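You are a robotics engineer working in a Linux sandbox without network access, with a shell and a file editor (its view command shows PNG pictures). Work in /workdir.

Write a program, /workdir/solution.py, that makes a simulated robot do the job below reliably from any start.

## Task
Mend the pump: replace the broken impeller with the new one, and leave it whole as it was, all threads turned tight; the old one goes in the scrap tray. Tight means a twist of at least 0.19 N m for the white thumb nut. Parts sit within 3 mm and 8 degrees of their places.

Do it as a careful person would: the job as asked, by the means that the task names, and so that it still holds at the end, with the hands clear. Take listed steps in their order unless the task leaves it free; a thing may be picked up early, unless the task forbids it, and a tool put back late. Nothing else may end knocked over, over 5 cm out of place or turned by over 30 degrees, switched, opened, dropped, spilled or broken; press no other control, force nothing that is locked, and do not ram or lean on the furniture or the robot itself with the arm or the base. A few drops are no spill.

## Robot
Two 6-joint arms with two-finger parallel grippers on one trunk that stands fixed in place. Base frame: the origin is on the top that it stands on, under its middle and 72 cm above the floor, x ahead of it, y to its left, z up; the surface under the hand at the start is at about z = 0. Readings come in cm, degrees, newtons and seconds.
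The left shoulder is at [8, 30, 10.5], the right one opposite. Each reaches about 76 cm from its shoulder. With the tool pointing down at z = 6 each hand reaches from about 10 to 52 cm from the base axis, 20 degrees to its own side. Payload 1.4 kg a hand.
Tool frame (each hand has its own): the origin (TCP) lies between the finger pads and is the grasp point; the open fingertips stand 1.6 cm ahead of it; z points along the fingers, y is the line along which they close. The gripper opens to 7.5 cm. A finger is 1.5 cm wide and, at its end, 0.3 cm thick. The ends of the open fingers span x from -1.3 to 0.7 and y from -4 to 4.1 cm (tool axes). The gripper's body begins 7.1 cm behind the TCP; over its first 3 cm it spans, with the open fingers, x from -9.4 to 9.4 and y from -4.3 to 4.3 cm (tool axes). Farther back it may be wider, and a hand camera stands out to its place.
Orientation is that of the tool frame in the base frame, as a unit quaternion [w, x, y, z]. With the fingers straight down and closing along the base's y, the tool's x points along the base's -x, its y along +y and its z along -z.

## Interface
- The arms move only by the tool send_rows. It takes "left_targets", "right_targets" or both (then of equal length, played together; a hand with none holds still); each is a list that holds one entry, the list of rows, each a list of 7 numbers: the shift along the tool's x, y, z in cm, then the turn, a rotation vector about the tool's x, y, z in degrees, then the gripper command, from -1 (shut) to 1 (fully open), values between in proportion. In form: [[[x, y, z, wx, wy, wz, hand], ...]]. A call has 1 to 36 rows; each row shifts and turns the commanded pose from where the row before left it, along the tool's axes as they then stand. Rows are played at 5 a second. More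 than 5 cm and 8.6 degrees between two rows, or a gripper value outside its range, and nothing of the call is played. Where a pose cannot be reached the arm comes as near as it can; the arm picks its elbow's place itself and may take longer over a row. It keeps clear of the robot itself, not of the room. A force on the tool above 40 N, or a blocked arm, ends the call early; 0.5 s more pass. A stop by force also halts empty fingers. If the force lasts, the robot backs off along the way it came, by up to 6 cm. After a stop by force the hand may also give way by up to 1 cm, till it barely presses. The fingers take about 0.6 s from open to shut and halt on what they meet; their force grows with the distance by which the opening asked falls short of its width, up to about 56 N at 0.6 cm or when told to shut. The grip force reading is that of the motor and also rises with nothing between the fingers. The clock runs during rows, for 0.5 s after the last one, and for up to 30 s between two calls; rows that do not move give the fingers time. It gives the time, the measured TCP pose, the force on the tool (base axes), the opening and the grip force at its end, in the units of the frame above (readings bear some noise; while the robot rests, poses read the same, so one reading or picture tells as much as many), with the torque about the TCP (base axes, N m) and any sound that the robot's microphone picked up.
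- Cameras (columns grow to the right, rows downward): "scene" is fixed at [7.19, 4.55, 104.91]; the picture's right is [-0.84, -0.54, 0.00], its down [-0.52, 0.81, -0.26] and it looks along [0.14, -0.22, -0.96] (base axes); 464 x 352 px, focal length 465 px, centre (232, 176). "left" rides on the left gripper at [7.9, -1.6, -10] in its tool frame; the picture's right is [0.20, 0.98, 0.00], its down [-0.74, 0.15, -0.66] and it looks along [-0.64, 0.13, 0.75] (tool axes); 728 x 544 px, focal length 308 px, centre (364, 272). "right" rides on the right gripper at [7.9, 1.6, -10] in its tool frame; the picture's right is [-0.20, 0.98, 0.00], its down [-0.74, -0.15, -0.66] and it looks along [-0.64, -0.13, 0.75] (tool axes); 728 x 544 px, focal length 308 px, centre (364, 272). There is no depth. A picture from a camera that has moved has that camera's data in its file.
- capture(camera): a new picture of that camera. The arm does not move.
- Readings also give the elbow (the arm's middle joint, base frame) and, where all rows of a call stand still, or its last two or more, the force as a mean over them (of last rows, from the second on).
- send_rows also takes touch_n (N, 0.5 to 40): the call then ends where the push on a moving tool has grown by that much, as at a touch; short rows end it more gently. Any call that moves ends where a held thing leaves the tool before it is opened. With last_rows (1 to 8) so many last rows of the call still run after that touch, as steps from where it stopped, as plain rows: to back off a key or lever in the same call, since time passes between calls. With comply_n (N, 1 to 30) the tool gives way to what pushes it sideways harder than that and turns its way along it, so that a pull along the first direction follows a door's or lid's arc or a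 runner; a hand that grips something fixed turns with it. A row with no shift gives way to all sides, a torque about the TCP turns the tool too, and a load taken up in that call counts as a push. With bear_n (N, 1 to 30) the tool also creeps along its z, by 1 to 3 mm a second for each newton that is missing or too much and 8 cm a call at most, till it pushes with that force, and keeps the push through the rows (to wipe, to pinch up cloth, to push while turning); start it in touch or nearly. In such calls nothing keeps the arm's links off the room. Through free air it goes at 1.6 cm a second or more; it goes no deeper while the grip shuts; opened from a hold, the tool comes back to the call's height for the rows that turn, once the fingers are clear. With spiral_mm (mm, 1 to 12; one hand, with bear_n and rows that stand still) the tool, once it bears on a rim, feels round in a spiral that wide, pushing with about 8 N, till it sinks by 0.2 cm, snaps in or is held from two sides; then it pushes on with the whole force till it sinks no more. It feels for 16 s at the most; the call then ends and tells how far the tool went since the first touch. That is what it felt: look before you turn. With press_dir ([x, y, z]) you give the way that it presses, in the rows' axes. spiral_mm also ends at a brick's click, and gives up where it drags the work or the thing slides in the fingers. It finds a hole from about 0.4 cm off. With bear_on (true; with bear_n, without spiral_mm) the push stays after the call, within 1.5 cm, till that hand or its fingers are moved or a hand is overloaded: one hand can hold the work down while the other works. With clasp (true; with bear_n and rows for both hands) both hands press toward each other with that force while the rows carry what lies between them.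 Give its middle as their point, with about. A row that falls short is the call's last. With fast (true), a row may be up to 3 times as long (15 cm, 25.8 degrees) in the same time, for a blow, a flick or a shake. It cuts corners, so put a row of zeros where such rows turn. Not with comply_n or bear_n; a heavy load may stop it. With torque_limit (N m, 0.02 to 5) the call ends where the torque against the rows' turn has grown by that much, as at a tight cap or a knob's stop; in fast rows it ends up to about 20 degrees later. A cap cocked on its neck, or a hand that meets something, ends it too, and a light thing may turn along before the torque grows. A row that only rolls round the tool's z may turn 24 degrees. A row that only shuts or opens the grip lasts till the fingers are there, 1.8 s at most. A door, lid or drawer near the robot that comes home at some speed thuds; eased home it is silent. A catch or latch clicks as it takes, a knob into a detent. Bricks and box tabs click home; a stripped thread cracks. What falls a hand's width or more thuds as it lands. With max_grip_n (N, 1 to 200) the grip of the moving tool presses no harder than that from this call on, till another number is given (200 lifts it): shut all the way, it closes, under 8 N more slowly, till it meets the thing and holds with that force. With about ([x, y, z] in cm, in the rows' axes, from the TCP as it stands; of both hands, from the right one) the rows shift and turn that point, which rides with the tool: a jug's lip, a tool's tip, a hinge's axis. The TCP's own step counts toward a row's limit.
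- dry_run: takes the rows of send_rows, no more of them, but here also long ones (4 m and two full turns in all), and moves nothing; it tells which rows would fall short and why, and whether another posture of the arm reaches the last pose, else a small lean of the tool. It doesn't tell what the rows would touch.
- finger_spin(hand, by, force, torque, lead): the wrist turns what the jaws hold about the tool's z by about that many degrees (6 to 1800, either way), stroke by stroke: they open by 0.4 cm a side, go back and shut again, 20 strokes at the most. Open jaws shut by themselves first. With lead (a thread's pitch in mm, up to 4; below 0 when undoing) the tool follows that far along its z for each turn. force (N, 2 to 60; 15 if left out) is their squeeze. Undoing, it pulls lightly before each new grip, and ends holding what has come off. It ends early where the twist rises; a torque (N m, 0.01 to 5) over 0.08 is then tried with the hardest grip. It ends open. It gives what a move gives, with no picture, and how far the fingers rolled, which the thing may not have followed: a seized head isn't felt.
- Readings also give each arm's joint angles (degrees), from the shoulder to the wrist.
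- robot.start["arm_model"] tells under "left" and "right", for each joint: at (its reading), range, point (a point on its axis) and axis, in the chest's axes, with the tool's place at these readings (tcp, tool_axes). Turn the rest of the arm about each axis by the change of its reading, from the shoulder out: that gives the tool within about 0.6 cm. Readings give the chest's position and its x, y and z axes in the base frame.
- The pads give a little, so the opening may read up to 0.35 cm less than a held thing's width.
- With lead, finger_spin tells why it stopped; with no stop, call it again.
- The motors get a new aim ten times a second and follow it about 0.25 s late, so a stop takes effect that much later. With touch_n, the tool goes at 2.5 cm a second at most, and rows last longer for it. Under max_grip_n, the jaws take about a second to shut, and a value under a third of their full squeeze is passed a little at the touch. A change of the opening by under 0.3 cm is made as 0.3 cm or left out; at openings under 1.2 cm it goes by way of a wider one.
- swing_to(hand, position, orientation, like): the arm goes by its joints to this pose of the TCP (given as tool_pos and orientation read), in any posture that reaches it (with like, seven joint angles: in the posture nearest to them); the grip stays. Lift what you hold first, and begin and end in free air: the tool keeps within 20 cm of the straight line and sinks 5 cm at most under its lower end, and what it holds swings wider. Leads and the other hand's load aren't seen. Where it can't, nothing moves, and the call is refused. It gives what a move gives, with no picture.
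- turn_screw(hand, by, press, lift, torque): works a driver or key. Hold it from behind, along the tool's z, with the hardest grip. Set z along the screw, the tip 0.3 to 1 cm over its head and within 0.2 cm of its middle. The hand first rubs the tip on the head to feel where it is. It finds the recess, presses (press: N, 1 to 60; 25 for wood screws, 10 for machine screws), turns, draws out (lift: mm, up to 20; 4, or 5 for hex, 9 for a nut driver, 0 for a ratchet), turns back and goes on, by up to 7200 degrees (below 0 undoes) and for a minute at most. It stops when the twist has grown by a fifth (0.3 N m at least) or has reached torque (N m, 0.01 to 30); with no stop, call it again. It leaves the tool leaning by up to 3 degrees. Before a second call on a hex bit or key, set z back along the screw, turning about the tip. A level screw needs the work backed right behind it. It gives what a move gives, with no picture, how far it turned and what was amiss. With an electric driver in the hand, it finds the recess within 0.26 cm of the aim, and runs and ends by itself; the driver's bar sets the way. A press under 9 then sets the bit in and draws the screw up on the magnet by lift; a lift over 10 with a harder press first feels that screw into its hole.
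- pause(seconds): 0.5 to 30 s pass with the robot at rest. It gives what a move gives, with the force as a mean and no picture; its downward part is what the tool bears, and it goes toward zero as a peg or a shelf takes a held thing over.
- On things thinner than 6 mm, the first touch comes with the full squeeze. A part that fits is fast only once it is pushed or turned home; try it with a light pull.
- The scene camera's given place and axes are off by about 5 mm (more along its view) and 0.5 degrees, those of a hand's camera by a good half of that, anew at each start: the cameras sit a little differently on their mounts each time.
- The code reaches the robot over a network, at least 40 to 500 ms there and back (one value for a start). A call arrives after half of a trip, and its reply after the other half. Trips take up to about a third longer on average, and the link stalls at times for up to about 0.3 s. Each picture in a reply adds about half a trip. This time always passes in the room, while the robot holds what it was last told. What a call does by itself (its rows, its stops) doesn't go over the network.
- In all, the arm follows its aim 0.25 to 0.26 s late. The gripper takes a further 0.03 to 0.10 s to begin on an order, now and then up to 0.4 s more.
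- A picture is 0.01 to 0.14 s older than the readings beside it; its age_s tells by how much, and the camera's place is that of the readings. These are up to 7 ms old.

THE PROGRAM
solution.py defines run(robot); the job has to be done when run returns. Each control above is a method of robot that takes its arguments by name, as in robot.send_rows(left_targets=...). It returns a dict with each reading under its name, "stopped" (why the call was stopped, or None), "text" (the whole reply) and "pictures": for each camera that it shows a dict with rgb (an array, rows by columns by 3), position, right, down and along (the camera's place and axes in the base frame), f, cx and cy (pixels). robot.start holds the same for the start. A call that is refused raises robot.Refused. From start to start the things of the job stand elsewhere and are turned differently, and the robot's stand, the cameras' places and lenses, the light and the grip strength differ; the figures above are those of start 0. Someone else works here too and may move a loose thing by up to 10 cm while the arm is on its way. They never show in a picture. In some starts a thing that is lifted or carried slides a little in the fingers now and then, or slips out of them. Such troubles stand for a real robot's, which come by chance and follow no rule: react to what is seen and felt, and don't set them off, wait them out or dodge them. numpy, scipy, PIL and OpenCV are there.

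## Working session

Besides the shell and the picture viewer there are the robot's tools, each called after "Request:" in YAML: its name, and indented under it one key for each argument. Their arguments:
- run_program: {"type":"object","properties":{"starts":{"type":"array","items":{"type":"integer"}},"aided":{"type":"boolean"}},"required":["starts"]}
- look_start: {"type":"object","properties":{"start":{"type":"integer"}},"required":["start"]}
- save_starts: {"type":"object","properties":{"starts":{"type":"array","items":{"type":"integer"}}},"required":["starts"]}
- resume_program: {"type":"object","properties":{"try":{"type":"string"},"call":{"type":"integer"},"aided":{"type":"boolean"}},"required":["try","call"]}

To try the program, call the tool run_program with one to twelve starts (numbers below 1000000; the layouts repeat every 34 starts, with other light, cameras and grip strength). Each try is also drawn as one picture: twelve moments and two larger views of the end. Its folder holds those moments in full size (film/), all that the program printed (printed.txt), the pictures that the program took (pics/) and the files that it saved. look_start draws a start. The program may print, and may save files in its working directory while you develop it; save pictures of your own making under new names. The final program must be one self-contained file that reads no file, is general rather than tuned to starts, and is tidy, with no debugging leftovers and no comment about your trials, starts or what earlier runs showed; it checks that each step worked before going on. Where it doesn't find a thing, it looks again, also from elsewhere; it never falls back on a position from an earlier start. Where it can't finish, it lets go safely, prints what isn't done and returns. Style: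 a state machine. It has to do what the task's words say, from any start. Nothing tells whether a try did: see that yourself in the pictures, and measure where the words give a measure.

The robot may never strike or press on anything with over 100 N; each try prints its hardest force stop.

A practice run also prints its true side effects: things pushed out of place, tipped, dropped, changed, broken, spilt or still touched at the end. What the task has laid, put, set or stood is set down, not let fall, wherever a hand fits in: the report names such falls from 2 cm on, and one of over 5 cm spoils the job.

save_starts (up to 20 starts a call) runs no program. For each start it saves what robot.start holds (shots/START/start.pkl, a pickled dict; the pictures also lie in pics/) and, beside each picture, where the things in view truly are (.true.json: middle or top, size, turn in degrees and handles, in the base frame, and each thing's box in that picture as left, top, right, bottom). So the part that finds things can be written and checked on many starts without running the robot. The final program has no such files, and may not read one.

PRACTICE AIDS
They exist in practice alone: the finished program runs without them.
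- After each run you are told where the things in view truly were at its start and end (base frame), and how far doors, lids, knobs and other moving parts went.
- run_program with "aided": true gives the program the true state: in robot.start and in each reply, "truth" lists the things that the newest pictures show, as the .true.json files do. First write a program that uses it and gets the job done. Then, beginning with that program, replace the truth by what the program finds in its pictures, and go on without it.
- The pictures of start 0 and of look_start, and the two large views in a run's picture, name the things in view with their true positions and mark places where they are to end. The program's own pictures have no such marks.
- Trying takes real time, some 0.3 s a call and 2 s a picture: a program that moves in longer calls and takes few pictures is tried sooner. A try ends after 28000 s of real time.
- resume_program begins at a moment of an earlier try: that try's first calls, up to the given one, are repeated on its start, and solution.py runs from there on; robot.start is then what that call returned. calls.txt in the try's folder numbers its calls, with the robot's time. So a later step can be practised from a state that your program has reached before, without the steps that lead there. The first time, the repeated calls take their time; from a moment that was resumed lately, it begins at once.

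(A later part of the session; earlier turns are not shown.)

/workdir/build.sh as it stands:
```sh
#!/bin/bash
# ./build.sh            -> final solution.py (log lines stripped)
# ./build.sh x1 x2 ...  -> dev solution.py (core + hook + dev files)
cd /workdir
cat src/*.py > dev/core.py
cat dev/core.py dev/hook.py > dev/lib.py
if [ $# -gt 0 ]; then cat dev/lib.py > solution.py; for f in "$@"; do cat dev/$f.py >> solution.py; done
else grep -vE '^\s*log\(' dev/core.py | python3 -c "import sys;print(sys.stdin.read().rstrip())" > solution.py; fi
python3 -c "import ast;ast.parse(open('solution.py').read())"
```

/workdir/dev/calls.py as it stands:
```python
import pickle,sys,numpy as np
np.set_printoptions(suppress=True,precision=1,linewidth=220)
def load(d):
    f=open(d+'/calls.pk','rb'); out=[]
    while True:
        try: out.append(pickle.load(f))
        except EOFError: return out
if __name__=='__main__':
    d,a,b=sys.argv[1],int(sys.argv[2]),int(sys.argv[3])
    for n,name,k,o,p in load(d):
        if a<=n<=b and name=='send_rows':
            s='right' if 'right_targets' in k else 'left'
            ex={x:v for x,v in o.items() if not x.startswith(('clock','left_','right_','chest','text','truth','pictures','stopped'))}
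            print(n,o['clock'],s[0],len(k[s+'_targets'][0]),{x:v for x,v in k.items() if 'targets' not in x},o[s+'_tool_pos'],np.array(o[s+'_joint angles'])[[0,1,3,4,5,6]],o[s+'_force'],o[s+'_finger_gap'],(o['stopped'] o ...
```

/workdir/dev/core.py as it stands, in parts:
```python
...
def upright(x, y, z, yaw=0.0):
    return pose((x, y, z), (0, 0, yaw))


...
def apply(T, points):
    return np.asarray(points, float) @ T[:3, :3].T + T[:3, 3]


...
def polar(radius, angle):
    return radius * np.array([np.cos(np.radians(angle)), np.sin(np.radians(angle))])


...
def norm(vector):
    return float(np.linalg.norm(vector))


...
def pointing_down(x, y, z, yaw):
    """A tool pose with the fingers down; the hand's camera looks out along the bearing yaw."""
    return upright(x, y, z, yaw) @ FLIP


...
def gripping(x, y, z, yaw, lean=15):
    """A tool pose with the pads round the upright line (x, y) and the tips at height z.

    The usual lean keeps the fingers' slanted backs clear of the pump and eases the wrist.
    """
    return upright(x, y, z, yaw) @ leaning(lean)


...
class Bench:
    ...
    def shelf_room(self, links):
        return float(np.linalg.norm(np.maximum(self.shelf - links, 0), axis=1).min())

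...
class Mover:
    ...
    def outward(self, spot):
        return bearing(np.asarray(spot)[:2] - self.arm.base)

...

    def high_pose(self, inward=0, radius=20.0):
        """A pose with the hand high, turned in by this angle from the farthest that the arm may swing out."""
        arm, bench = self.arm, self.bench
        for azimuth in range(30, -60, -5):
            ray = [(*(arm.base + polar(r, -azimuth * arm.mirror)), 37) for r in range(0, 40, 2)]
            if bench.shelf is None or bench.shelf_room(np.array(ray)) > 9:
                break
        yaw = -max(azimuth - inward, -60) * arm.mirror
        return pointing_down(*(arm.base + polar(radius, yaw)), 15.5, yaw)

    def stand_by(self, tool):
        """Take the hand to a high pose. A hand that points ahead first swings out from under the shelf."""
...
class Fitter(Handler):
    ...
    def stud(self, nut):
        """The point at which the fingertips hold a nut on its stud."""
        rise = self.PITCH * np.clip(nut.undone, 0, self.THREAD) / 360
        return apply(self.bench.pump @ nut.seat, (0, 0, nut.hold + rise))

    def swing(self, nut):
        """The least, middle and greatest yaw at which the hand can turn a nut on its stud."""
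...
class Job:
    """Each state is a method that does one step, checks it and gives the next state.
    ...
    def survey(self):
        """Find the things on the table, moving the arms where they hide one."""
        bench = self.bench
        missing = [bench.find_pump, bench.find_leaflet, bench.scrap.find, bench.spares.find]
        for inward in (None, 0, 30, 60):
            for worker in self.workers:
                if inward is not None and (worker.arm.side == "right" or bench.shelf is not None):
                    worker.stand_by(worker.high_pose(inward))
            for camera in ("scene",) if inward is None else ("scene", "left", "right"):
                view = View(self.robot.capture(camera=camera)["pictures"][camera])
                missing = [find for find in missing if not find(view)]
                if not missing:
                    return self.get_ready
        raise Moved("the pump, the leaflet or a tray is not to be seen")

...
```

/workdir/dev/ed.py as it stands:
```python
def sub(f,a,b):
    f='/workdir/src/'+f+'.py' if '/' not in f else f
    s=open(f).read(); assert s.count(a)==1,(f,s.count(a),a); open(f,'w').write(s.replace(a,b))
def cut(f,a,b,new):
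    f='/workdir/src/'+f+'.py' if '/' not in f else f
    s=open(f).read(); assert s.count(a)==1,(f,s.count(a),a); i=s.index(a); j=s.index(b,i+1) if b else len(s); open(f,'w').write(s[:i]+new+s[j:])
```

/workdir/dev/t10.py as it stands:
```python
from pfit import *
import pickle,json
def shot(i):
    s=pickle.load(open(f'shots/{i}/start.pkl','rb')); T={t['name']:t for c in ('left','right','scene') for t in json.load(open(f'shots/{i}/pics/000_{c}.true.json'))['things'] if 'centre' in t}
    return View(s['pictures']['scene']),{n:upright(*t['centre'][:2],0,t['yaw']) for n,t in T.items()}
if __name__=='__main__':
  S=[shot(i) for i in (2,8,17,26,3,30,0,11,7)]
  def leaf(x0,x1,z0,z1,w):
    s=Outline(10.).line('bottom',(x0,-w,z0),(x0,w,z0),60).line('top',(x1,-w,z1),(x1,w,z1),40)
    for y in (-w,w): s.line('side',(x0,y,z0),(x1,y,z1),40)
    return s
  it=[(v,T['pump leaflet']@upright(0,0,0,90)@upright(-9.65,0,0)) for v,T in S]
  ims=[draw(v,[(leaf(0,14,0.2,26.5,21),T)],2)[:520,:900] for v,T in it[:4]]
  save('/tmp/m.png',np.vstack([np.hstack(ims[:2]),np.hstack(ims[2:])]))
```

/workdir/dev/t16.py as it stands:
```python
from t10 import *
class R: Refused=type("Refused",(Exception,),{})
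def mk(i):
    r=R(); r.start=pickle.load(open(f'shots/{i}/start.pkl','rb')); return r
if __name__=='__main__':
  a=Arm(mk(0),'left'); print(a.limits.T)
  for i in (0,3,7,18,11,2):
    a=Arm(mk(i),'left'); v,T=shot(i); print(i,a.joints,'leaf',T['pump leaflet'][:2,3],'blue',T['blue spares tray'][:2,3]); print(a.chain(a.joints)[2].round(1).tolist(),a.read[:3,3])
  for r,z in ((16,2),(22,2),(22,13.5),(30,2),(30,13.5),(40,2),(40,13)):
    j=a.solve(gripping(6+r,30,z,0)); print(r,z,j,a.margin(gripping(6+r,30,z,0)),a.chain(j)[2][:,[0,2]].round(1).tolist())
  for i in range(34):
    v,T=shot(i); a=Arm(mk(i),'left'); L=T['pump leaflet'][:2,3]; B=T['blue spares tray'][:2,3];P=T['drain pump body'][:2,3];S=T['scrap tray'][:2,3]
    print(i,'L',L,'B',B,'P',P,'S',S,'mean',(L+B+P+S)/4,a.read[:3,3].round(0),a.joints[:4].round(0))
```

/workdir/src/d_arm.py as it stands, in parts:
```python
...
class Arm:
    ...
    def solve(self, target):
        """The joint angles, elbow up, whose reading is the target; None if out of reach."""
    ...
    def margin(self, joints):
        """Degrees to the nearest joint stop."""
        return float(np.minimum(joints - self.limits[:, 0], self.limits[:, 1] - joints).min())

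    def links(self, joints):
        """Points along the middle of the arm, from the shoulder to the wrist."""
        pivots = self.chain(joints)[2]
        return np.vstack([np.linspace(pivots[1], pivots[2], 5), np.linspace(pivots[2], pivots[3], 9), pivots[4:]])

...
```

```bash
cd /workdir; cat > dev/t23.py <<'E'
from t16 import *
for i in (11,13,21,32):
    r=mk(i); v,T=shot(i); J=Job(r); b=J.bench
    b.pump=T['drain pump body']; b.leaflet=T['pump leaflet']@upright(0,0,0,90)@upright(-9.65,0,0); b.spares.place=T['blue spares tray']; b.scrap.place=T['scrap tray']
    J.main,J.helper=sorted(J.workers,key=lambda w:norm(b.pump[:2,3]-w.arm.base)); m,h=J.main,J.helper
    for rad in (20,17,15):
        rest=h.high_pose(0,rad); a=h.arm; j=a.solve(rest); h.waiting=np.vstack([a.links(j),apply(rest,b.HAND),[rest[:3,3]]])
        print(i,rad,rest[:3,3],j,round(a.margin(j)),[int(m.swing(n)[2]-m.swing(n)[0]) for n in b.nuts])
        if rad==20:
            n=b.nuts[1]; c=m.stud(n); o=m.outward(c); print('  ',c)
            for roll in range(-100,101,20):
                D=cdist(apply(gripping(*c[:2],10.6,o+roll),b.HAND),h.waiting); k=np.unravel_index(D.argmin(),D.shape); print('    ',roll,D.min().round(1),b.HAND[k[0]],k[1],h.waiting[k[1]])
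    az=h.outward(h.high_pose()[:3,3])
    for d in (10,20,30):
        rest=pointing_down(*(h.arm.base+polar(17,az+d)),15.5,az+d); j=h.arm.solve(rest); print('   shelf room',az+d,round(b.shelf_room(h.arm.links(j)),1), h.arm.links(j)[[4,13]].round(0).tolist())
E
python3 dev/t23.py | head -90
```

```text
11 20 [18.85 14.69 15.5 ] [ 49.99  -5.84 103.31  82.53  90.    -0.  ] 5 [200, 90, 200]
   [22.98 -7.92  8.8 ]
     -100 3.8 [  8.    3.7 -13. ] 21 [20.11  6.18 22.6 ]
     -80 7.5 [ 3.   4.5 -7.1] 16 [21.44  4.6  22.6 ]
     -60 8.5 [ 0.93  4.5  -7.1 ] 16 [21.44  4.6  22.6 ]
     -40 8.5 [-3.2  4.5 -7.1] 16 [21.44  4.6  22.6 ]
     -20 7.1 [-7.33  4.5  -7.1 ] 16 [21.44  4.6  22.6 ]
     0 4.9 [-9.4  4.5 -7.1] 16 [21.44  4.6  22.6 ]
     20 4.8 [-9.4  4.5 -7.1] 16 [21.44  4.6  22.6 ]
     40 5.9 [-9.4  0.  -7.1] 16 [21.44  4.6  22.6 ]
     60 5.5 [-9.4  -2.25 -7.1 ] 16 [21.44  4.6  22.6 ]
     80 4.5 [-9.4 -4.5 -7.1] 16 [21.44  4.6  22.6 ]
     100 6.0 [-9.4 -4.5 -7.1] 16 [21.44  4.6  22.6 ]
11 17 [16.92 16.99 15.5 ] [ 49.99 -12.31 108.71  83.61  90.    -0.01] 4 [200, 190, 200]
11 15 [15.63 18.52 15.5 ] [ 49.99 -16.63 111.88  84.75  90.    -0.01] 3 [200, 200, 200]
   shelf room -39.99999999999999 6.0 [[3.0, 32.0, 36.0], [22.0, 16.0, 40.0]]
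   shelf room -29.999999999999993 2.9 [[3.0, 32.0, 36.0], [25.0, 19.0, 40.0]]
   shelf room -19.999999999999993 0.0 [[3.0, 31.0, 36.0], [26.0, 23.0, 40.0]]
13 20 [18.87 14.67 15.5 ] [ 50.    -5.84 103.29  82.55  90.     0.  ] 5 [200, 80, 200]
   [23.6 -7.3  8.8]
     -100 2.9 [  8.    3.7 -13. ] 21 [20.13  6.16 22.6 ]
     -80 6.9 [  8.    3.7 -13. ] 21 [20.13  6.16 22.6 ]
     -60 7.9 [ 0.93  4.5  -7.1 ] 16 [21.46  4.58 22.6 ]
     -40 8.0 [-3.2  4.5 -7.1] 16 [21.46  4.58 22.6 ]
     -20 6.9 [-7.33  4.5  -7.1 ] 16 [21.46  4.58 22.6 ]
     0 4.7 [-9.4  4.5 -7.1] 16 [21.46  4.58 22.6 ]
     20 4.1 [-9.4  4.5 -7.1] 16 [21.46  4.58 22.6 ]
     40 5.2 [-9.4   2.25 -7.1 ] 16 [21.46  4.58 22.6 ]
     60 5.1 [-9.4  -2.25 -7.1 ] 16 [21.46  4.58 22.6 ]
     80 4.0 [-9.4 -4.5 -7.1] 16 [21.46  4.58 22.6 ]
     100 5.1 [-9.4 -4.5 -7.1] 16 [21.46  4.58 22.6 ]
13 17 [16.94 16.97 15.5 ] [ 50.   -12.32 108.69  83.63  90.     0.  ] 4 [200, 190, 200]
13 15 [15.65 18.5  15.5 ] [ 50.   -16.63 111.86  84.76  90.     0.  ] 3 [200, 190, 200]
   shelf room -40.0 7.4 [[3.0, 32.0, 36.0], [22.0, 16.0, 40.0]]
   shelf room -30.0 4.2 [[3.0, 32.0, 36.0], [25.0, 19.0, 40.0]]
   shelf room -20.0 0.8 [[3.0, 31.0, 36.0], [26.0, 23.0, 40.0]]
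21 20 [18.85 14.68 15.5 ] [ 49.99  -5.82 103.29  82.54  90.    -0.01] 5 [200, 70, 200]
   [22.79 -6.31  8.8 ]
     -100 3.3 [  8.    3.7 -13. ] 21 [20.11  6.17 22.6 ]
     -80 6.4 [ 3.   4.5 -7.1] 16 [21.44  4.59 22.6 ]
     -60 7.1 [-1.13  4.5  -7.1 ] 16 [21.44  4.59 22.6 ]
     -40 6.9 [-5.27  4.5  -7.1 ] 16 [21.44  4.59 22.6 ]
     -20 5.5 [-7.33  4.5  -7.1 ] 16 [21.44  4.59 22.6 ]
     0 3.3 [-9.4  4.5 -7.1] 16 [21.44  4.59 22.6 ]
     20 3.5 [-9.4  4.5 -7.1] 16 [21.44  4.59 22.6 ]
     40 4.3 [-9.4  0.  -7.1] 16 [21.44  4.59 22.6 ]
     60 3.9 [-9.4  -2.25 -7.1 ] 16 [21.44  4.59 22.6 ]
     80 3.0 [-9.4 -4.5 -7.1] 16 [21.44  4.59 22.6 ]
     100 5.0 [-9.4 -4.5 -7.1] 16 [21.44  4.59 22.6 ]
21 17 [16.92 16.98 15.5 ] [ 49.99 -12.3  108.69  83.61  90.    -0.01] 4 [200, 190, 200]
21 15 [15.63 18.51 15.5 ] [ 49.99 -16.61 111.86  84.75  90.    -0.01] 3 [200, 190, 200]
   shelf room -39.99999999999999 7.0 [[3.0, 32.0, 36.0], [22.0, 16.0, 40.0]]
   shelf room -29.999999999999993 3.4 [[3.0, 32.0, 36.0], [25.0, 19.0, 40.0]]
   shelf room -19.999999999999993 0.0 [[3.0, 31.0, 36.0], [26.0, 23.0, 40.0]]
32 20 [20.15 15.87 15.5 ] [ 45.    -5.85 103.33  82.52  90.     0.01] 5 [200, 60, 180]
   [21.07 -4.95  8.8 ]
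     -100 6.7 [  8.    3.7 -13. ] 31 [19.23 10.42 22.6 ]
     -80 7.4 [-1.13  4.5  -7.1 ] 16 [23.62  6.04 22.6 ]
     -60 6.9 [-5.27  4.5  -7.1 ] 16 [23.62  6.04 22.6 ]
     -40 5.2 [-9.4  4.5 -7.1] 16 [23.62  6.04 22.6 ]
     -20 3.3 [-9.4  4.5 -7.1] 16 [23.62  6.04 22.6 ]
     0 4.1 [-9.4  4.5 -7.1] 16 [23.62  6.04 22.6 ]
     20 4.5 [-9.4  0.  -7.1] 16 [23.62  6.04 22.6 ]
     40 3.7 [-9.4 -4.5 -7.1] 16 [23.62  6.04 22.6 ]
     60 3.6 [-9.4 -4.5 -7.1] 16 [23.62  6.04 22.6 ]
     80 5.7 [-7.33 -4.5  -7.1 ] 16 [23.62  6.04 22.6 ]
     100 7.1 [-5.27 -4.5  -7.1 ] 16 [23.62  6.04 22.6 ]
32 17 [18.03 17.99 15.5 ] [ 45.   -12.33 108.73  83.6   90.     0.01] 4 [200, 200, 180]
32 15 [16.62 19.4  15.5 ] [ 45.   -16.64 111.9   84.74  90.     0.01] 3 [200, 200, 180]
   shelf room -35.0 5.8 [[3.0, 32.0, 36.0], [24.0, 18.0, 40.0]]
   shelf room -25.0 2.1 [[3.0, 32.0, 36.0], [25.0, 21.0, 40.0]]
   shelf room -15.0 0.0 [[3.0, 31.0, 36.0], [27.0, 24.0, 40.0]]
```

```bash
cd /workdir; python3 - <<'E'
import sys; sys.path.insert(0,'dev')
from ed import *
sub('f1_mover',"def high_pose(self, inward=0, radius=20.0):","def high_pose(self, inward=0, radius=17.0):")
sub('f1_mover',"polar(radius, yaw)), 15.5, yaw)","polar(radius, yaw)), 15.0, yaw)")
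sub('g_job',"worker.stand_by(worker.high_pose(inward))","worker.stand_by(worker.high_pose(inward, 20))")
E
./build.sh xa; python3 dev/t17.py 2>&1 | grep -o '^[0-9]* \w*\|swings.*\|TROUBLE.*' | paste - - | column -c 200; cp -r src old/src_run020
```

```text
bash: column: command not found
```

Request:
run_program:
  starts: [340,341,342,343,344,345,346,347,348,349,351,361]
  aided: true

```text
start 340: the program ran to its end; ended at 966 s after 416 calls; force stops 0; side effects: none; picture: runs/020_start340/film.png
truly, at the start (base frame, cm): drain pump body middle [21.7, -16.0, 5.2], turned -35.0 degrees; new impeller middle [24.2, 13.2, 1.9], turned -74.0 degrees; grey pump cover middle [22.3, -15.1, 10.0], turned -35.0 degrees; orange shaft cap middle [21.7, -16.0, 10.3], turned -35.0 degrees; white thumb nut middle [24.8, -11.6, 9.2], turned -35.0 degrees; white thumb nut middle [16.3, -15.5, 9.2], turned -35.0 degrees; white thumb nut middle [23.9, -20.9, 9.2], turned -35.0 degrees; broken impeller middle [21.7, -16.0, 8.0], turned -35.0 degrees; scrap tray middle [22.7, -38.0, 1.3], turned -75.0 degrees; pump leaflet middle [58.2, -14.3, 13.3], turned -92.0 degrees; blue spares tray middle [24.2, 13.2, 0.6], turned -74.0 degrees
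truly, at the end (base frame, cm): drain pump body middle [21.7, -16.1, 5.2], turned -35.0 degrees; new impeller middle [17.0, -0.1, 1.5], turned -103.0 degrees; grey pump cover middle [38.1, -25.5, 2.1], turned -68.0 degrees; orange shaft cap middle [32.5, 0.9, 0.8], turned -66.0 degrees; white thumb nut middle [24.8, -2.2, 0.8], turned -165.0 degrees; white thumb nut middle [32.5, -6.9, 0.8], turned -47.0 degrees; white thumb nut middle [38.4, -14.1, 0.8], turned -70.0 degrees; broken impeller middle [24.1, -37.5, 1.9], turned 3.0 degrees; scrap tray top [22.7, -38.0, 0.4], turned -75.0 degrees; blue spares tray middle [24.2, 13.2, 0.6], turned -74.0 degrees; scrap tray middle [22.7, -38.0, 1.3], turned -75.0 degrees; pump leaflet middle [58.2, -14.3, 13.3], turned -92.0 degrees
scrap_old_impeller: the scrap tray is not where it was
scrap_old_impeller: the scrap tray is not where it was
scrap_old_impeller: the scrap tray is not where it was
scrap_old_impeller: the scrap tray is not where it was
scrap_old_impeller: the scrap tray is not where it was
scrap_old_impeller: the scrap tray is not where it was
fit_new_impeller: the right arm was stopped: right hand out of reach, approached as far as the arm can
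fit_new_impeller: the right arm was stopped: right hand out of reach, approached as far as the arm can
fit_new_impeller: the right arm was stopped: right hand out of reach, approached as far as the arm can
fit_new_impeller: the right arm was stopped: right hand out of reach, approached as far as the arm can
fit_new_impeller: the right arm was stopped: right hand out of reach, approached as far as the arm can
fit_new_impeller: the right arm was stopped: right hand out of reach, approached as far as the arm can
fit_new_impeller: the right arm was stopped: right hand out of reach, approached as far as the arm can
Stopped at fit_new_impeller. Not done: thumb nut 1, thumb nut 2, thumb nut 3, cover, cap, new impeller.

start 341: the program ran to its end; ended at 437 s after 140 calls; force stops 0; side effects: none; picture: runs/020_start341/film.png
truly, at the start (base frame, cm): drain pump body middle [18.2, -6.4, 5.2], turned -78.0 degrees; new impeller middle [24.4, 23.9, 1.9], turned -111.0 degrees; grey pump cover middle [19.3, -6.2, 10.0], turned -78.0 degrees; orange shaft cap middle [18.2, -6.4, 10.3], turned -78.0 degrees; white thumb nut middle [23.5, -5.3, 9.2], turned -78.0 degrees; white thumb nut middle [14.6, -2.4, 9.2], turned -78.0 degrees; white thumb nut middle [16.5, -11.5, 9.2], turned -78.0 degrees; broken impeller middle [18.2, -6.4, 8.0], turned -78.0 degrees; scrap tray top [22.5, -31.7, 0.4], turned -72.0 degrees; blue spares tray middle [24.4, 23.9, 0.6], turned -111.0 degrees; scrap tray middle [22.5, -31.7, 1.3], turned -72.0 degrees; pump leaflet middle [59.7, -2.0, 13.3], turned -88.0 degrees
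truly, at the end (base frame, cm): drain pump body middle [18.3, -6.3, 5.2], turned -79.0 degrees; new impeller middle [30.5, 0.3, 1.5], turned -99.0 degrees; grey pump cover middle [19.4, -6.1, 10.0], turned -79.0 degrees; orange shaft cap middle [18.3, -6.3, 10.3], turned -79.0 degrees; white thumb nut middle [15.6, 8.6, 0.8], turned 160.0 degrees; white thumb nut middle [24.4, 9.3, 0.8], turned 153.0 degrees; white thumb nut middle [16.5, -11.4, 9.2], turned -79.0 degrees; broken impeller middle [18.3, -6.3, 8.0], turned -79.0 degrees; scrap tray top [22.5, -31.7, 0.4], turned -72.0 degrees; blue spares tray middle [24.4, 23.9, 0.6], turned -111.0 degrees; pump leaflet middle [59.7, -2.0, 13.3], turned -88.0 degrees; scrap tray middle [22.5, -31.7, 1.3], turned -72.0 degrees
fetch_spare: the left camera does not make out its fingers
take_off_nut: the right arm was stopped: right hand out of reach, approached as far as the arm can
put_in_order: the right arm was stopped: right hand out of reach, approached as far as the arm can
put_in_order: the right arm was stopped: right hand out of reach, approached as far as the arm can
put_in_order: the right arm was stopped: right hand out of reach, approached as far as the arm can
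put_in_order: the right arm was stopped: right hand out of reach, approached as far as the arm can
put_in_order: the right arm was stopped: right hand out of reach, approached as far as the arm can
put_in_order: the right arm was stopped: right hand out of reach, approached as far as the arm can
Stopped at take_off_nut. Not done: thumb nut 1, thumb nut 2, thumb nut 3, cover, cap, old impeller, new impeller.

start 342: the program ran to its end; ended at 197 s after 99 calls; force stops 0; side effects: none; picture: runs/020_start342/film.png
truly, at the start (base frame, cm): drain pump body middle [14.9, 2.3, 5.2], turned -85.0 degrees; new impeller middle [23.6, 34.0, 1.9], turned -91.0 degrees; grey pump cover middle [16.0, 2.4, 10.0], turned -85.0 degrees; orange shaft cap middle [14.9, 2.3, 10.3], turned -85.0 degrees; white thumb nut middle [20.3, 2.7, 9.2], turned -85.0 degrees; white thumb nut middle [11.8, 6.7, 9.2], turned -85.0 degrees; white thumb nut middle [12.6, -2.6, 9.2], turned -85.0 degrees; scrap tray top [25.0, -21.9, 0.4], turned -102.0 degrees; scrap tray middle [25.0, -21.9, 1.3], turned -102.0 degrees; blue spares tray middle [23.6, 34.0, 0.6], turned -91.0 degrees; pump leaflet middle [57.6, 4.4, 13.3], turned -99.0 degrees
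truly, at the end (base frame, cm): drain pump body middle [14.9, 2.3, 5.2], turned -85.0 degrees; new impeller middle [23.6, 34.0, 1.9], turned -91.0 degrees; grey pump cover middle [16.0, 2.4, 10.0], turned -85.0 degrees; orange shaft cap middle [14.9, 2.3, 10.3], turned -85.0 degrees; white thumb nut middle [20.3, 2.7, 9.2], turned -85.0 degrees; white thumb nut middle [11.8, 6.7, 9.2], turned -85.0 degrees; white thumb nut middle [12.6, -2.6, 9.2], turned -85.0 degrees; scrap tray top [25.0, -21.9, 0.4], turned -102.0 degrees; scrap tray middle [25.0, -21.9, 1.3], turned -102.0 degrees; blue spares tray middle [23.6, 34.0, 0.6], turned -91.0 degrees; pump leaflet middle [57.6, 4.4, 13.3], turned -99.0 degrees
get_ready: the left camera does not make out its fingers
get_ready: the left camera does not make out its fingers
get_ready: the left camera does not make out its fingers
get_ready: the left camera does not make out its fingers
get_ready: the left camera does not make out its fingers
get_ready: the left camera does not make out its fingers
get_ready: the left camera does not make out its fingers
Stopped at fetch_spare. Not done: thumb nut 1, thumb nut 2, thumb nut 3, cover, cap, old impeller, new impeller.

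start 343: the program ran to its end; ended at 582 s after 244 calls; force stops 0; side effects: none; picture: runs/020_start343/film.png
truly, at the start (base frame, cm): drain pump body middle [26.7, -6.6, 5.2], turned -101.0 degrees; new impeller middle [23.9, 23.7, 1.9], turned -91.0 degrees; grey pump cover middle [27.8, -6.8, 10.0], turned -101.0 degrees; orange shaft cap middle [26.7, -6.6, 10.3], turned -101.0 degrees; white thumb nut middle [32.0, -7.6, 9.2], turned -101.0 degrees; white thumb nut middle [24.9, -1.5, 9.2], turned -101.0 degrees; white thumb nut middle [23.2, -10.7, 9.2], turned -101.0 degrees; scrap tray top [22.9, -29.5, 0.4], turned -77.0 degrees; blue spares tray middle [23.9, 23.7, 0.6], turned -91.0 degrees; scrap tray middle [22.9, -29.5, 1.3], turned -77.0 degrees; pump leaflet middle [58.4, -3.6, 13.3], turned -92.0 degrees
truly, at the end (base frame, cm): drain pump body middle [20.9, -11.0, 5.2], turned -88.0 degrees; new impeller middle [14.8, 1.7, 1.5], turned -97.0 degrees; grey pump cover middle [39.7, -24.2, 2.1], turned -136.0 degrees; orange shaft cap middle [20.9, -11.0, 10.3], turned -93.0 degrees; white thumb nut middle [12.6, -8.4, 0.8], turned -157.0 degrees; white thumb nut middle [41.6, -11.2, 0.8], turned -172.0 degrees; white thumb nut middle [41.4, -4.2, 0.8], turned -128.0 degrees; broken impeller middle [20.9, -11.0, 8.0], turned -88.0 degrees; scrap tray top [22.9, -29.5, 0.4], turned -77.0 degrees; blue spares tray middle [23.9, 23.7, 0.6], turned -91.0 degrees; scrap tray middle [22.9, -29.5, 1.3], turned -77.0 degrees; pump leaflet middle [58.4, -3.6, 13.3], turned -92.0 degrees
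take_off_cap: the cap does not come out
take_off_cap: the cap does not come out
take_off_cap: the cap does not come out
take_off_cap: the cap does not come out
take_off_cap: the cap does not come out
take_off_cap: the cap does not come out
take_off_cap: the cap does not come out
Stopped at take_off_cap. Not done: thumb nut 1, thumb nut 2, thumb nut 3, cover, cap, old impeller, new impeller.

start 344: the program crashed; ended at 21 s after 11 calls; force stops 0; side effects: none; picture: runs/020_start344/film.png
truly, at the start (base frame, cm): drain pump body middle [23.1, -13.9, 5.2], turned -132.0 degrees; new impeller middle [25.8, 14.2, 1.9], turned -107.0 degrees; grey pump cover middle [23.9, -14.6, 10.0], turned -132.0 degrees; white thumb nut middle [27.1, -17.5, 9.2], turned -132.0 degrees; white thumb nut middle [24.3, -8.6, 9.2], turned -132.0 degrees; white thumb nut middle [18.0, -15.5, 9.2], turned -132.0 degrees; scrap tray top [23.9, -41.5, 0.4], turned -112.0 degrees; blue spares tray middle [25.8, 14.2, 0.6], turned -107.0 degrees; pump leaflet middle [57.5, -15.8, 13.3], turned -86.0 degrees; scrap tray middle [23.9, -41.5, 1.3], turned -112.0 degrees
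truly, at the end (base frame, cm): drain pump body middle [23.1, -13.9, 5.2], turned -132.0 degrees; new impeller middle [25.8, 14.2, 1.9], turned -107.0 degrees; grey pump cover middle [23.9, -14.6, 10.0], turned -132.0 degrees; white thumb nut middle [27.1, -17.5, 9.2], turned -132.0 degrees; white thumb nut middle [24.3, -8.6, 9.2], turned -132.0 degrees; white thumb nut middle [18.0, -15.5, 9.2], turned -132.0 degrees; scrap tray top [23.9, -41.5, 0.4], turned -112.0 degrees; blue spares tray middle [25.8, 14.2, 0.6], turned -107.0 degrees; scrap tray middle [23.9, -41.5, 1.3], turned -112.0 degrees; pump leaflet middle [57.5, -15.8, 13.3], turned -86.0 degrees
Traceback (most recent call last):
  File "solution.py", line 2009, in run
    try: experiment(job,robot) if 'experiment' in globals() else job.run()
                                                                 ~~~~~~~^^
  File "solution.py", line 1711, in run
    self.state = self.state()
                 ~~~~~~~~~~^^
  File "solution.py", line 1748, in survey
    missing = [find for find in missing if not find(view)]
                                               ~~~~^^^^^^
  File "solution.py", line 780, in find
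    fit = view.hunt(self.outline, [spot], 8, turned(range(0, 90, 6)), (1, 1, 0.2, 0.3, 0.3, 4), 6)[0]
          ~~~~~~~~~~~~~~~~~~~~~~~~~~~~~~~~~~~~~~~~~~~~~~~~~~~~~~~~~~~~~~~~~~~~~~~~~~~~~~~~~~~~~~~~^^^
IndexError: list index out of range

start 345: the program ran to its end; ended at 177 s after 99 calls; force stops 0; side effects: none; picture: runs/020_start345/film.png
truly, at the start (base frame, cm): drain pump body middle [17.7, -4.7, 5.2], turned -85.0 degrees; new impeller middle [25.6, 22.2, 1.9], turned -113.0 degrees; grey pump cover middle [18.8, -4.6, 10.0], turned -85.0 degrees; orange shaft cap middle [17.7, -4.7, 10.3], turned -85.0 degrees; white thumb nut middle [23.1, -4.2, 9.2], turned -85.0 degrees; white thumb nut middle [14.6, -0.3, 9.2], turned -85.0 degrees; white thumb nut middle [15.5, -9.6, 9.2], turned -85.0 degrees; scrap tray top [24.4, -29.5, 0.4], turned -96.0 degrees; blue spares tray middle [25.6, 22.2, 0.6], turned -113.0 degrees; scrap tray middle [24.4, -29.5, 1.3], turned -96.0 degrees; pump leaflet middle [56.8, -3.5, 13.3], turned -97.0 degrees
truly, at the end (base frame, cm): drain pump body middle [17.7, -4.7, 5.2], turned -85.0 degrees; new impeller middle [25.6, 22.2, 1.9], turned -113.0 degrees; grey pump cover middle [18.8, -4.6, 10.0], turned -85.0 degrees; orange shaft cap middle [17.7, -4.7, 10.3], turned -85.0 degrees; white thumb nut middle [23.1, -4.2, 9.2], turned -85.0 degrees; white thumb nut middle [14.6, -0.3, 9.2], turned -85.0 degrees; white thumb nut middle [15.5, -9.6, 9.2], turned -85.0 degrees; scrap tray top [24.4, -29.5, 0.4], turned -96.0 degrees; blue spares tray middle [25.6, 22.2, 0.6], turned -113.0 degrees; scrap tray middle [24.4, -29.5, 1.3], turned -96.0 degrees; pump leaflet middle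 [56.8, -3.5, 13.3], turned -97.0 degrees
get_ready: the right camera does not make out its fingers
get_ready: the right camera does not make out its fingers
get_ready: the right camera does not make out its fingers
get_ready: the right camera does not make out its fingers
get_ready: the right camera does not make out its fingers
get_ready: the right camera does not make out its fingers
get_ready: the right camera does not make out its fingers
Stopped at fetch_spare. Not done: thumb nut 1, thumb nut 2, thumb nut 3, cover, cap, old impeller, new impeller.

start 346: the program ran to its end; ended at 1017 s after 417 calls; force stops 0; side effects: none; picture: runs/020_start346/film.png
truly, at the start (base frame, cm): drain pump body middle [20.2, -4.4, 5.2], turned -51.0 degrees; new impeller middle [24.9, 22.0, 1.9], turned -83.0 degrees; grey pump cover middle [21.0, -3.7, 10.0], turned -51.0 degrees; orange shaft cap middle [20.2, -4.4, 10.3], turned -51.0 degrees; white thumb nut middle [24.4, -1.0, 9.2], turned -51.0 degrees; white thumb nut middle [15.1, -2.5, 9.2], turned -51.0 degrees; white thumb nut middle [21.1, -9.7, 9.2], turned -51.0 degrees; scrap tray top [22.8, -29.8, 0.4], turned -96.0 degrees; blue spares tray middle [24.9, 22.0, 0.6], turned -83.0 degrees; scrap tray middle [22.8, -29.8, 1.3], turned -96.0 degrees; pump leaflet middle [59.7, -5.5, 13.3], turned -96.0 degrees
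truly, at the end (base frame, cm): drain pump body middle [20.1, -4.3, 5.2], turned -51.0 degrees; new impeller middle [34.7, 1.1, 1.5], turned -75.0 degrees; grey pump cover middle [37.5, -15.4, 2.1], turned -86.0 degrees; orange shaft cap middle [35.8, -34.9, 0.8], turned -120.0 degrees; white thumb nut middle [10.8, 9.7, 0.8], turned 157.0 degrees; white thumb nut middle [37.5, -27.0, 0.8], turned -158.0 degrees; white thumb nut middle [40.9, -3.4, 0.8], turned 72.0 degrees; broken impeller middle [34.5, -42.6, 1.5], turned -135.0 degrees; scrap tray top [22.8, -29.8, 0.4], turned -96.0 degrees; blue spares tray middle [24.9, 22.0, 0.6], turned -83.0 degrees; scrap tray middle [22.8, -29.8, 1.3], turned -96.0 degrees
get_ready: the right camera does not make out its fingers
get_ready: the right camera does not make out its fingers
get_ready: the right camera does not make out its fingers
scrap_old_impeller: the scrap tray is not where it was
scrap_old_impeller: the scrap tray is not where it was
scrap_old_impeller: the scrap tray is not where it was
scrap_old_impeller: the scrap tray is not where it was
scrap_old_impeller: the scrap tray is not where it was
scrap_old_impeller: the scrap tray is not where it was
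scrap_old_impeller: the scrap tray is not where it was
Stopped at scrap_old_impeller. Not done: thumb nut 1, thumb nut 2, thumb nut 3, cover, cap, old impeller, new impeller.

start 347: the program ran to its end; ended at 239 s after 108 calls; force stops 0; side effects: none; picture: runs/020_start347/film.png
truly, at the start (base frame, cm): drain pump body middle [29.8, -14.3, 5.2], turned -126.0 degrees; new impeller middle [23.8, 13.0, 1.9], turned -92.0 degrees; grey pump cover middle [30.7, -14.9, 10.0], turned -126.0 degrees; orange shaft cap middle [29.8, -14.3, 10.3], turned -126.0 degrees; white thumb nut middle [34.2, -17.5, 9.2], turned -126.0 degrees; white thumb nut middle [30.4, -8.9, 9.2], turned -126.0 degrees; white thumb nut middle [24.9, -16.4, 9.2], turned -126.0 degrees; blue spares tray middle [23.8, 13.0, 0.6], turned -92.0 degrees; scrap tray middle [25.5, -38.6, 1.3], turned -74.0 degrees; pump leaflet middle [56.5, -11.7, 13.3], turned -78.0 degrees
truly, at the end (base frame, cm): drain pump body middle [29.8, -14.3, 5.2], turned -126.0 degrees; new impeller middle [23.8, 13.0, 1.9], turned -92.0 degrees; grey pump cover middle [30.7, -14.9, 10.0], turned -126.0 degrees; orange shaft cap middle [29.8, -14.3, 10.3], turned -126.0 degrees; white thumb nut middle [34.2, -17.5, 9.2], turned -126.0 degrees; white thumb nut middle [30.4, -8.9, 9.2], turned -126.0 degrees; white thumb nut middle [24.9, -16.4, 9.2], turned -126.0 degrees; scrap tray top [25.5, -38.6, 0.4], turned -74.0 degrees; blue spares tray middle [23.8, 13.0, 0.6], turned -92.0 degrees; scrap tray middle [25.5, -38.6, 1.3], turned -74.0 degrees; pump leaflet middle [56.5, -11.7, 13.3], turned -78.0 degrees
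get_ready: the right camera does not make out its fingers
get_ready: the right camera does not make out its fingers
survey: the left arm was stopped: stopped in row 7 (left hand): the arm was blocked (forearm on something outside); the commanded pose is now the measured one
get_ready: the right camera does not make out its fingers
get_ready: the right camera does not make out its fingers
get_ready: the right camera does not make out its fingers
get_ready: the right camera does not make out its fingers
Stopped at fetch_spare. Not done: thumb nut 1, thumb nut 2, thumb nut 3, cover, cap, old impeller, new impeller.

start 348: the program ran to its end; ended at 1225 s after 468 calls; force stops 0; side effects: none; picture: runs/020_start348/film.png
truly, at the start (base frame, cm): drain pump body middle [24.1, 19.6, 5.2], turned -26.0 degrees; new impeller middle [25.7, 44.4, 1.9], turned -100.0 degrees; grey pump cover middle [24.6, 20.6, 10.0], turned -26.0 degrees; orange shaft cap middle [24.1, 19.6, 10.3], turned -26.0 degrees; white thumb nut middle [26.5, 24.4, 9.2], turned -26.0 degrees; white thumb nut middle [18.7, 19.2, 9.2], turned -26.0 degrees; white thumb nut middle [27.2, 15.1, 9.2], turned -26.0 degrees; scrap tray top [23.9, -9.6, 0.4], turned -118.0 degrees; pump leaflet middle [59.7, 16.6, 13.3], turned -86.0 degrees; blue spares tray middle [25.7, 44.4, 0.6], turned -100.0 degrees; scrap tray middle [23.9, -9.6, 1.3], turned -118.0 degrees
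truly, at the end (base frame, cm): drain pump body middle [18.9, 22.0, 5.2], turned -19.0 degrees; new impeller middle [25.7, 44.4, 1.9], turned -100.0 degrees; grey pump cover middle [40.4, 31.7, 2.1], turned -12.0 degrees; orange shaft cap middle [33.4, 18.5, 0.8], turned -86.0 degrees; white thumb nut middle [23.3, 5.7, 0.8], turned 62.0 degrees; white thumb nut middle [37.5, 12.7, 0.8], turned 135.0 degrees; white thumb nut middle [16.3, 7.0, 0.8], turned -133.0 degrees; broken impeller middle [31.2, 8.2, 1.5], turned 18.0 degrees; scrap tray top [23.9, -9.6, 0.4], turned -118.0 degrees; blue spares tray middle [25.7, 44.4, 0.6], turned -100.0 degrees; scrap tray middle [23.9, -9.6, 1.3], turned -118.0 degrees; pump leaflet middle [59.7, 16.6, 13.3], turned -86.0 degrees
get_ready: the left camera does not make out its fingers
take_off_cap: the cap does not come out
take_off_cap: the cap does not come out
take_off_cap: the cap does not come out
take_off_cap: the cap does not come out
take_off_cap: the cap does not come out
scrap_old_impeller: the scrap tray is not where it was
scrap_old_impeller: the scrap tray is not where it was
scrap_old_impeller: the scrap tray is not where it was
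scrap_old_impeller: the scrap tray is not where it was
scrap_old_impeller: the scrap tray is not where it was
scrap_old_impeller: the scrap tray is not where it was
scrap_old_impeller: the scrap tray is not where it was
Stopped at scrap_old_impeller. Not done: thumb nut 1, thumb nut 2, thumb nut 3, cover, cap, old impeller, new impeller.

start 349: the program ran to its end; ended at 160 s after 98 calls; force stops 0; side effects: none; picture: runs/020_start349/film.png
truly, at the start (base frame, cm): drain pump body middle [19.3, -3.6, 5.2], turned -120.0 degrees; new impeller middle [25.1, 22.3, 1.9], turned -88.0 degrees; grey pump cover middle [20.2, -4.2, 10.0], turned -120.0 degrees; orange shaft cap middle [19.3, -3.6, 10.3], turned -120.0 degrees; white thumb nut middle [23.9, -6.3, 9.2], turned -120.0 degrees; white thumb nut middle [19.2, 1.8, 9.2], turned -120.0 degrees; white thumb nut middle [14.6, -6.4, 9.2], turned -120.0 degrees; scrap tray top [25.1, -32.2, 0.4], turned -74.0 degrees; blue spares tray middle [25.1, 22.3, 0.6], turned -88.0 degrees; scrap tray middle [25.1, -32.2, 1.3], turned -74.0 degrees; pump leaflet middle [58.3, -4.8, 13.3], turned -93.0 degrees
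truly, at the end (base frame, cm): drain pump body middle [19.3, -3.6, 5.2], turned -120.0 degrees; new impeller middle [25.1, 22.3, 1.9], turned -88.0 degrees; grey pump cover middle [20.2, -4.2, 10.0], turned -120.0 degrees; orange shaft cap middle [19.3, -3.6, 10.3], turned -120.0 degrees; white thumb nut middle [23.9, -6.3, 9.2], turned -120.0 degrees; white thumb nut middle [19.2, 1.8, 9.2], turned -120.0 degrees; white thumb nut middle [14.6, -6.4, 9.2], turned -120.0 degrees; scrap tray top [25.1, -32.2, 0.4], turned -74.0 degrees; scrap tray middle [25.1, -32.2, 1.3], turned -74.0 degrees; blue spares tray middle [25.1, 22.3, 0.6], turned -88.0 degrees; pump leaflet middle [58.3, -4.8, 13.3], turned -93.0 degrees
fetch_spare: the left camera does not make out its fingers
fetch_spare: the left camera does not make out its fingers
fetch_spare: the left camera does not make out its fingers
fetch_spare: the left camera does not make out its fingers
fetch_spare: the left camera does not make out its fingers
fetch_spare: the left camera does not make out its fingers
fetch_spare: the left camera does not make out its fingers
Stopped at fetch_spare. Not done: thumb nut 1, thumb nut 2, thumb nut 3, cover, cap, old impeller, new impeller.

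start 351: the program ran to its end; ended at 240 s after 140 calls; force stops 0; side effects: none; picture: runs/020_start351/film.png
truly, at the start (base frame, cm): drain pump body middle [24.1, -13.2, 5.2], turned -108.0 degrees; new impeller middle [23.9, 13.0, 1.9], turned -92.0 degrees; grey pump cover middle [25.2, -13.5, 10.0], turned -108.0 degrees; orange shaft cap middle [24.1, -13.2, 10.3], turned -108.0 degrees; white thumb nut middle [29.3, -14.8, 9.2], turned -108.0 degrees; white thumb nut middle [23.0, -7.9, 9.2], turned -108.0 degrees; white thumb nut middle [20.1, -16.8, 9.2], turned -108.0 degrees; scrap tray top [22.2, -41.2, 0.4], turned -123.0 degrees; blue spares tray middle [23.9, 13.0, 0.6], turned -92.0 degrees; pump leaflet middle [57.0, -15.4, 13.3], turned -96.0 degrees; scrap tray middle [22.2, -41.2, 1.3], turned -123.0 degrees
truly, at the end (base frame, cm): drain pump body middle [24.1, -13.2, 5.2], turned -108.0 degrees; new impeller middle [23.9, 13.0, 1.9], turned -92.0 degrees; grey pump cover middle [25.2, -13.5, 10.0], turned -108.0 degrees; orange shaft cap middle [24.1, -13.2, 10.3], turned -108.0 degrees; white thumb nut middle [29.3, -14.8, 9.2], turned -108.0 degrees; white thumb nut middle [23.0, -7.9, 9.2], turned -108.0 degrees; white thumb nut middle [20.1, -16.8, 9.2], turned -108.0 degrees; blue spares tray middle [23.9, 13.0, 0.6], turned -92.0 degrees; scrap tray middle [22.2, -41.2, 1.3], turned -123.0 degrees; pump leaflet middle [57.0, -15.4, 13.3], turned -96.0 degrees
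get_ready: the right camera does not make out its fingers
get_ready: the right camera does not make out its fingers
get_ready: the right camera does not make out its fingers
get_ready: the right camera does not make out its fingers
get_ready: the right camera does not make out its fingers
get_ready: the right camera does not make out its fingers
get_ready: the right camera does not make out its fingers
Stopped at fetch_spare. Not done: thumb nut 1, thumb nut 2, thumb nut 3, cover, cap, old impeller, new impeller.

start 361: the program ran to its end; ended at 133 s after 73 calls; force stops 0; side effects: none; picture: runs/020_start361/film.png
truly, at the start (base frame, cm): drain pump body middle [21.3, -11.5, 5.2], turned -136.0 degrees; new impeller middle [23.8, 13.9, 1.9], turned -109.0 degrees; grey pump cover middle [22.0, -12.3, 10.0], turned -136.0 degrees; orange shaft cap middle [21.3, -11.5, 10.3], turned -136.0 degrees; white thumb nut middle [25.0, -15.3, 9.2], turned -136.0 degrees; white thumb nut middle [22.7, -6.3, 9.2], turned -136.0 degrees; white thumb nut middle [16.0, -12.8, 9.2], turned -136.0 degrees; blue spares tray middle [23.8, 13.9, 0.6], turned -109.0 degrees; scrap tray middle [24.8, -42.0, 1.3], turned -82.0 degrees; pump leaflet middle [57.7, -13.9, 13.3], turned -92.0 degrees
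truly, at the end (base frame, cm): drain pump body middle [21.3, -11.5, 5.2], turned -136.0 degrees; new impeller middle [23.8, 13.9, 1.9], turned -109.0 degrees; grey pump cover middle [22.0, -12.3, 10.0], turned -136.0 degrees; orange shaft cap middle [21.3, -11.5, 10.3], turned -136.0 degrees; white thumb nut middle [25.0, -15.3, 9.2], turned -136.0 degrees; white thumb nut middle [22.7, -6.3, 9.2], turned -136.0 degrees; white thumb nut middle [16.0, -12.8, 9.2], turned -136.0 degrees; blue spares tray middle [23.8, 13.9, 0.6], turned -109.0 degrees; scrap tray middle [24.8, -42.0, 1.3], turned -82.0 degrees; pump leaflet middle [57.7, -13.9, 13.3], turned -92.0 degrees
survey: the pump, the leaflet or a tray is not to be seen
survey: the left arm was stopped: stopped in row 9 (left hand): the arm was blocked (forearm on something outside); the commanded pose is now the measured one
survey: the pump, the leaflet or a tray is not to be seen
survey: the left arm was stopped: stopped in row 9 (left hand): the arm was blocked (forearm on something outside); the commanded pose is now the measured one
survey: the pump, the leaflet or a tray is not to be seen
survey: the left arm was stopped: stopped in row 9 (left hand): the arm was blocked (forearm on something outside); the commanded pose is now the measured one
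survey: the pump, the leaflet or a tray is not to be seen
Stopped at fetch_spare. Not done: thumb nut 1, thumb nut 2, thumb nut 3, cover, cap, old impeller, new impeller.
```

```bash
cd /workdir
for d in runs/020_*; do echo $d; grep fingers $d/log.txt | grep '#' | head -6 | cut -c1-100; done; ls runs/020_start345/pics | head -20; ls runs/020_start345
```

```text
runs/020_start340
  #9 fingers (0.96, array([-0.05, -0.18,  0.06]))
  #19 fingers (0.96, array([ 0.15, -0.03,  0.1 ]))
runs/020_start341
  #9 fingers (0.95, array([-0.02, -0.09, -0.11]))
  #19 fingers (0.6, array([-0.04,  0.11,  0.18]))
  #22 fingers (0.6, array([-0.03,  0.1 ,  0.16]))
  #25 fingers (0.61, array([-0.01,  0.09,  0.11]))
  #28 fingers (0.57, array([-0.02,  0.1 ,  0.12]))
  #31 fingers (0.96, array([-0.14,  0.19,  0.32]))
runs/020_start342
  #6 fingers (0.53, array([0.02, 0.13, 0.13]))
  #9 fingers (0.55, array([0.01, 0.13, 0.16]))
  #12 fingers (0.57, array([0.02, 0.13, 0.12]))
  #15 fingers (0.51, array([0.09, 0.08, 0.02]))
  #20 fingers (0.51, array([0.02, 0.13, 0.14]))
  #23 fingers (0.54, array([0.02, 0.13, 0.14]))
runs/020_start343
  #6 fingers (0.94, array([ 0.05,  0.16, -0.05]))
  #16 fingers (0.98, array([-0.2 , -0.15,  0.04]))
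runs/020_start344
runs/020_start345
  #6 fingers (0.07, array([-0.03, -0.03, -0.14]))
  #9 fingers (0.13, array([ 0.03,  0.03, -0.02]))
  #12 fingers (0.11, array([ 0.02,  0.03, -0.02]))
  #15 fingers (0.19, array([-0.03, -0.05, -0.09]))
  #20 fingers (0.14, array([ 0.04,  0.03, -0.04]))
  #23 fingers (0.12, array([0.08, 0.07, 0.03]))
runs/020_start346
  #9 fingers (0.48, array([ 0.1 , -0.01,  0.15]))
  #12 fingers (0.47, array([ 0.07, -0.04,  0.2 ]))
  #15 fingers (0.56, array([0.16, 0.03, 0.04]))
  #18 fingers (0.54, array([ 0.07, -0.04,  0.21]))
  #27 fingers (0.49, array([ 0.11, -0.  ,  0.14]))
  #30 fingers (0.54, array([0.15, 0.02, 0.07]))
runs/020_start347
  #9 fingers (0.47, array([ 0.1 , -0.16, -0.06]))
  #12 fingers (0.46, array([ 0.12, -0.14, -0.09]))
  #15 fingers (0.49, array([ 0.09, -0.17, -0.04]))
  #18 fingers (0.52, array([ 0.18, -0.1 , -0.17]))
  #27 fingers (0.46, array([ 0.08, -0.18, -0.03]))
  #30 fingers (0.43, array([ 0.  , -0.16, -0.19]))
runs/020_start348
  #10 fingers (0.43, array([ 0.1 , -0.02,  0.19]))
  #13 fingers (0.51, array([ 0.16, -0.06,  0.08]))
  #16 fingers (0.46, array([ 0.15, -0.05,  0.06]))
  #19 fingers (0.46, array([ 0.15, -0.05,  0.06]))
  #29 fingers (0.44, array([-0.  ,  0.05,  0.36]))
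  #32 fingers (0.92, array([ 0.3 , -0.16, -0.15]))
runs/020_start349
  #6 fingers (0.78, array([-0.35, -0.02,  0.52]))
  #16 fingers (0.56, array([ 0.1 ,  0.09, -0.15]))
  #19 fingers (0.61, array([ 0.18,  0.04, -0.29]))
  #22 fingers (0.56, array([ 0.21,  0.02, -0.36]))
  #25 fingers (0.53, array([ 0.18,  0.04, -0.32]))
  #28 fingers (0.57, array([ 0.1 ,  0.1 , -0.14]))
runs/020_start351
  #11 fingers (0.31, array([-0.01,  0.06, -0.02]))
  #14 fingers (0.28, array([-0.06,  0.02,  0.09]))
  #17 fingers (0.27, array([-0.04,  0.03,  0.1 ]))
  #20 fingers (0.51, array([-0.11,  0.09, -0.27]))
  #31 fingers (0.3, array([ 0.01,  0.07, -0.06]))
  #34 fingers (0.29, array([-0.1 , -0.  ,  0.15]))
runs/020_start361
000_left.json
000_left.png
000_right.json
000_right.png
000_scene.json
000_scene.png
001_scene.json
001_scene.png
008_right.json
008_right.png
011_right.json
011_right.png
015_right.json
015_right.png
018_right.json
018_right.png
019_scene.json
019_scene.png
024_right.json
024_right.png
calls.pk
calls.txt
film
film.png
log.txt
pics
printed.txt
solution.py
state_000_survey.pk
state_001_get_ready.pk
state_015_back_off.pk
state_015_survey.pk
state_016_get_ready.pk
state_029_back_off.pk
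state_029_survey.pk
state_030_get_ready.pk
state_043_back_off.pk
state_043_survey.pk
state_044_get_ready.pk
state_057_back_off.pk
state_057_survey.pk
state_058_get_ready.pk
state_071_back_off.pk
state_071_survey.pk
state_072_get_ready.pk
state_085_back_off.pk
state_085_survey.pk
state_086_get_ready.pk
state_099_give_up.pk
```

```bash
cd /workdir; cat dev/mont.py; ls runs/020_start342/pics | head -12; ls runs/020_start351/pics | head -30; python3 dev/mont.py /tmp/m.png 3 0.7 runs/020_start345/pics/008_right.png runs/020_start342/pics/008_left.png runs/020_start340/pics/$(ls runs/020_start340/pics | grep 'right.png' | sed -n 2p) runs/020_start351/pics/$(ls runs/020_start351/pics | grep 'right.png' | sed -n 3p) runs/020_start347/pics/$(ls runs/020_start347/pics | grep 'right.png' | sed -n 3p) runs/020_start349/pics/008_right.png
```

```text
import sys
from PIL import Image, ImageDraw
# usage: mont.py out cols scale  file[:l,t,r,b][:rot] ...
out,cols,sc=sys.argv[1],int(sys.argv[2]),float(sys.argv[3])
ims=[]
for a in sys.argv[4:]:
    p=a.split(':'); im=Image.open(p[0]).convert('RGB')
    if len(p)>1 and p[1]: im=im.crop(tuple(map(int,p[1].split(','))))
    if len(p)>2: im=im.rotate(int(p[2]))
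    im=im.resize((int(im.width*sc),int(im.height*sc)),Image.LANCZOS)
    ImageDraw.Draw(im).text((3,3),p[0].split('/')[-1][:14],fill=(255,0,255))
    ims.append(im)
w=max(i.width for i in ims);h=max(i.height for i in ims)
W=Image.new('RGB',(w*cols,h*((len(ims)+cols-1)//cols)))
for j,im in enumerate(ims): W.paste(im,((j%cols)*w,(j//cols)*h))
W.save(out)
000_left.json
000_left.png
000_right.json
000_right.png
000_scene.json
000_scene.png
001_scene.json
001_scene.png
008_left.json
008_left.png
011_left.json
011_left.png
000_left.json
000_left.png
000_right.json
000_right.png
000_scene.json
000_scene.png
001_scene.json
001_scene.png
006_scene.json
006_scene.png
007_left.json
007_left.png
008_right.json
008_right.png
014_right.json
014_right.png
018_right.json
018_right.png
021_right.json
021_right.png
025_right.json
025_right.png
026_scene.json
026_scene.png
030_scene.json
030_scene.png
031_left.json
031_left.png
032_right.json
032_right.png
```

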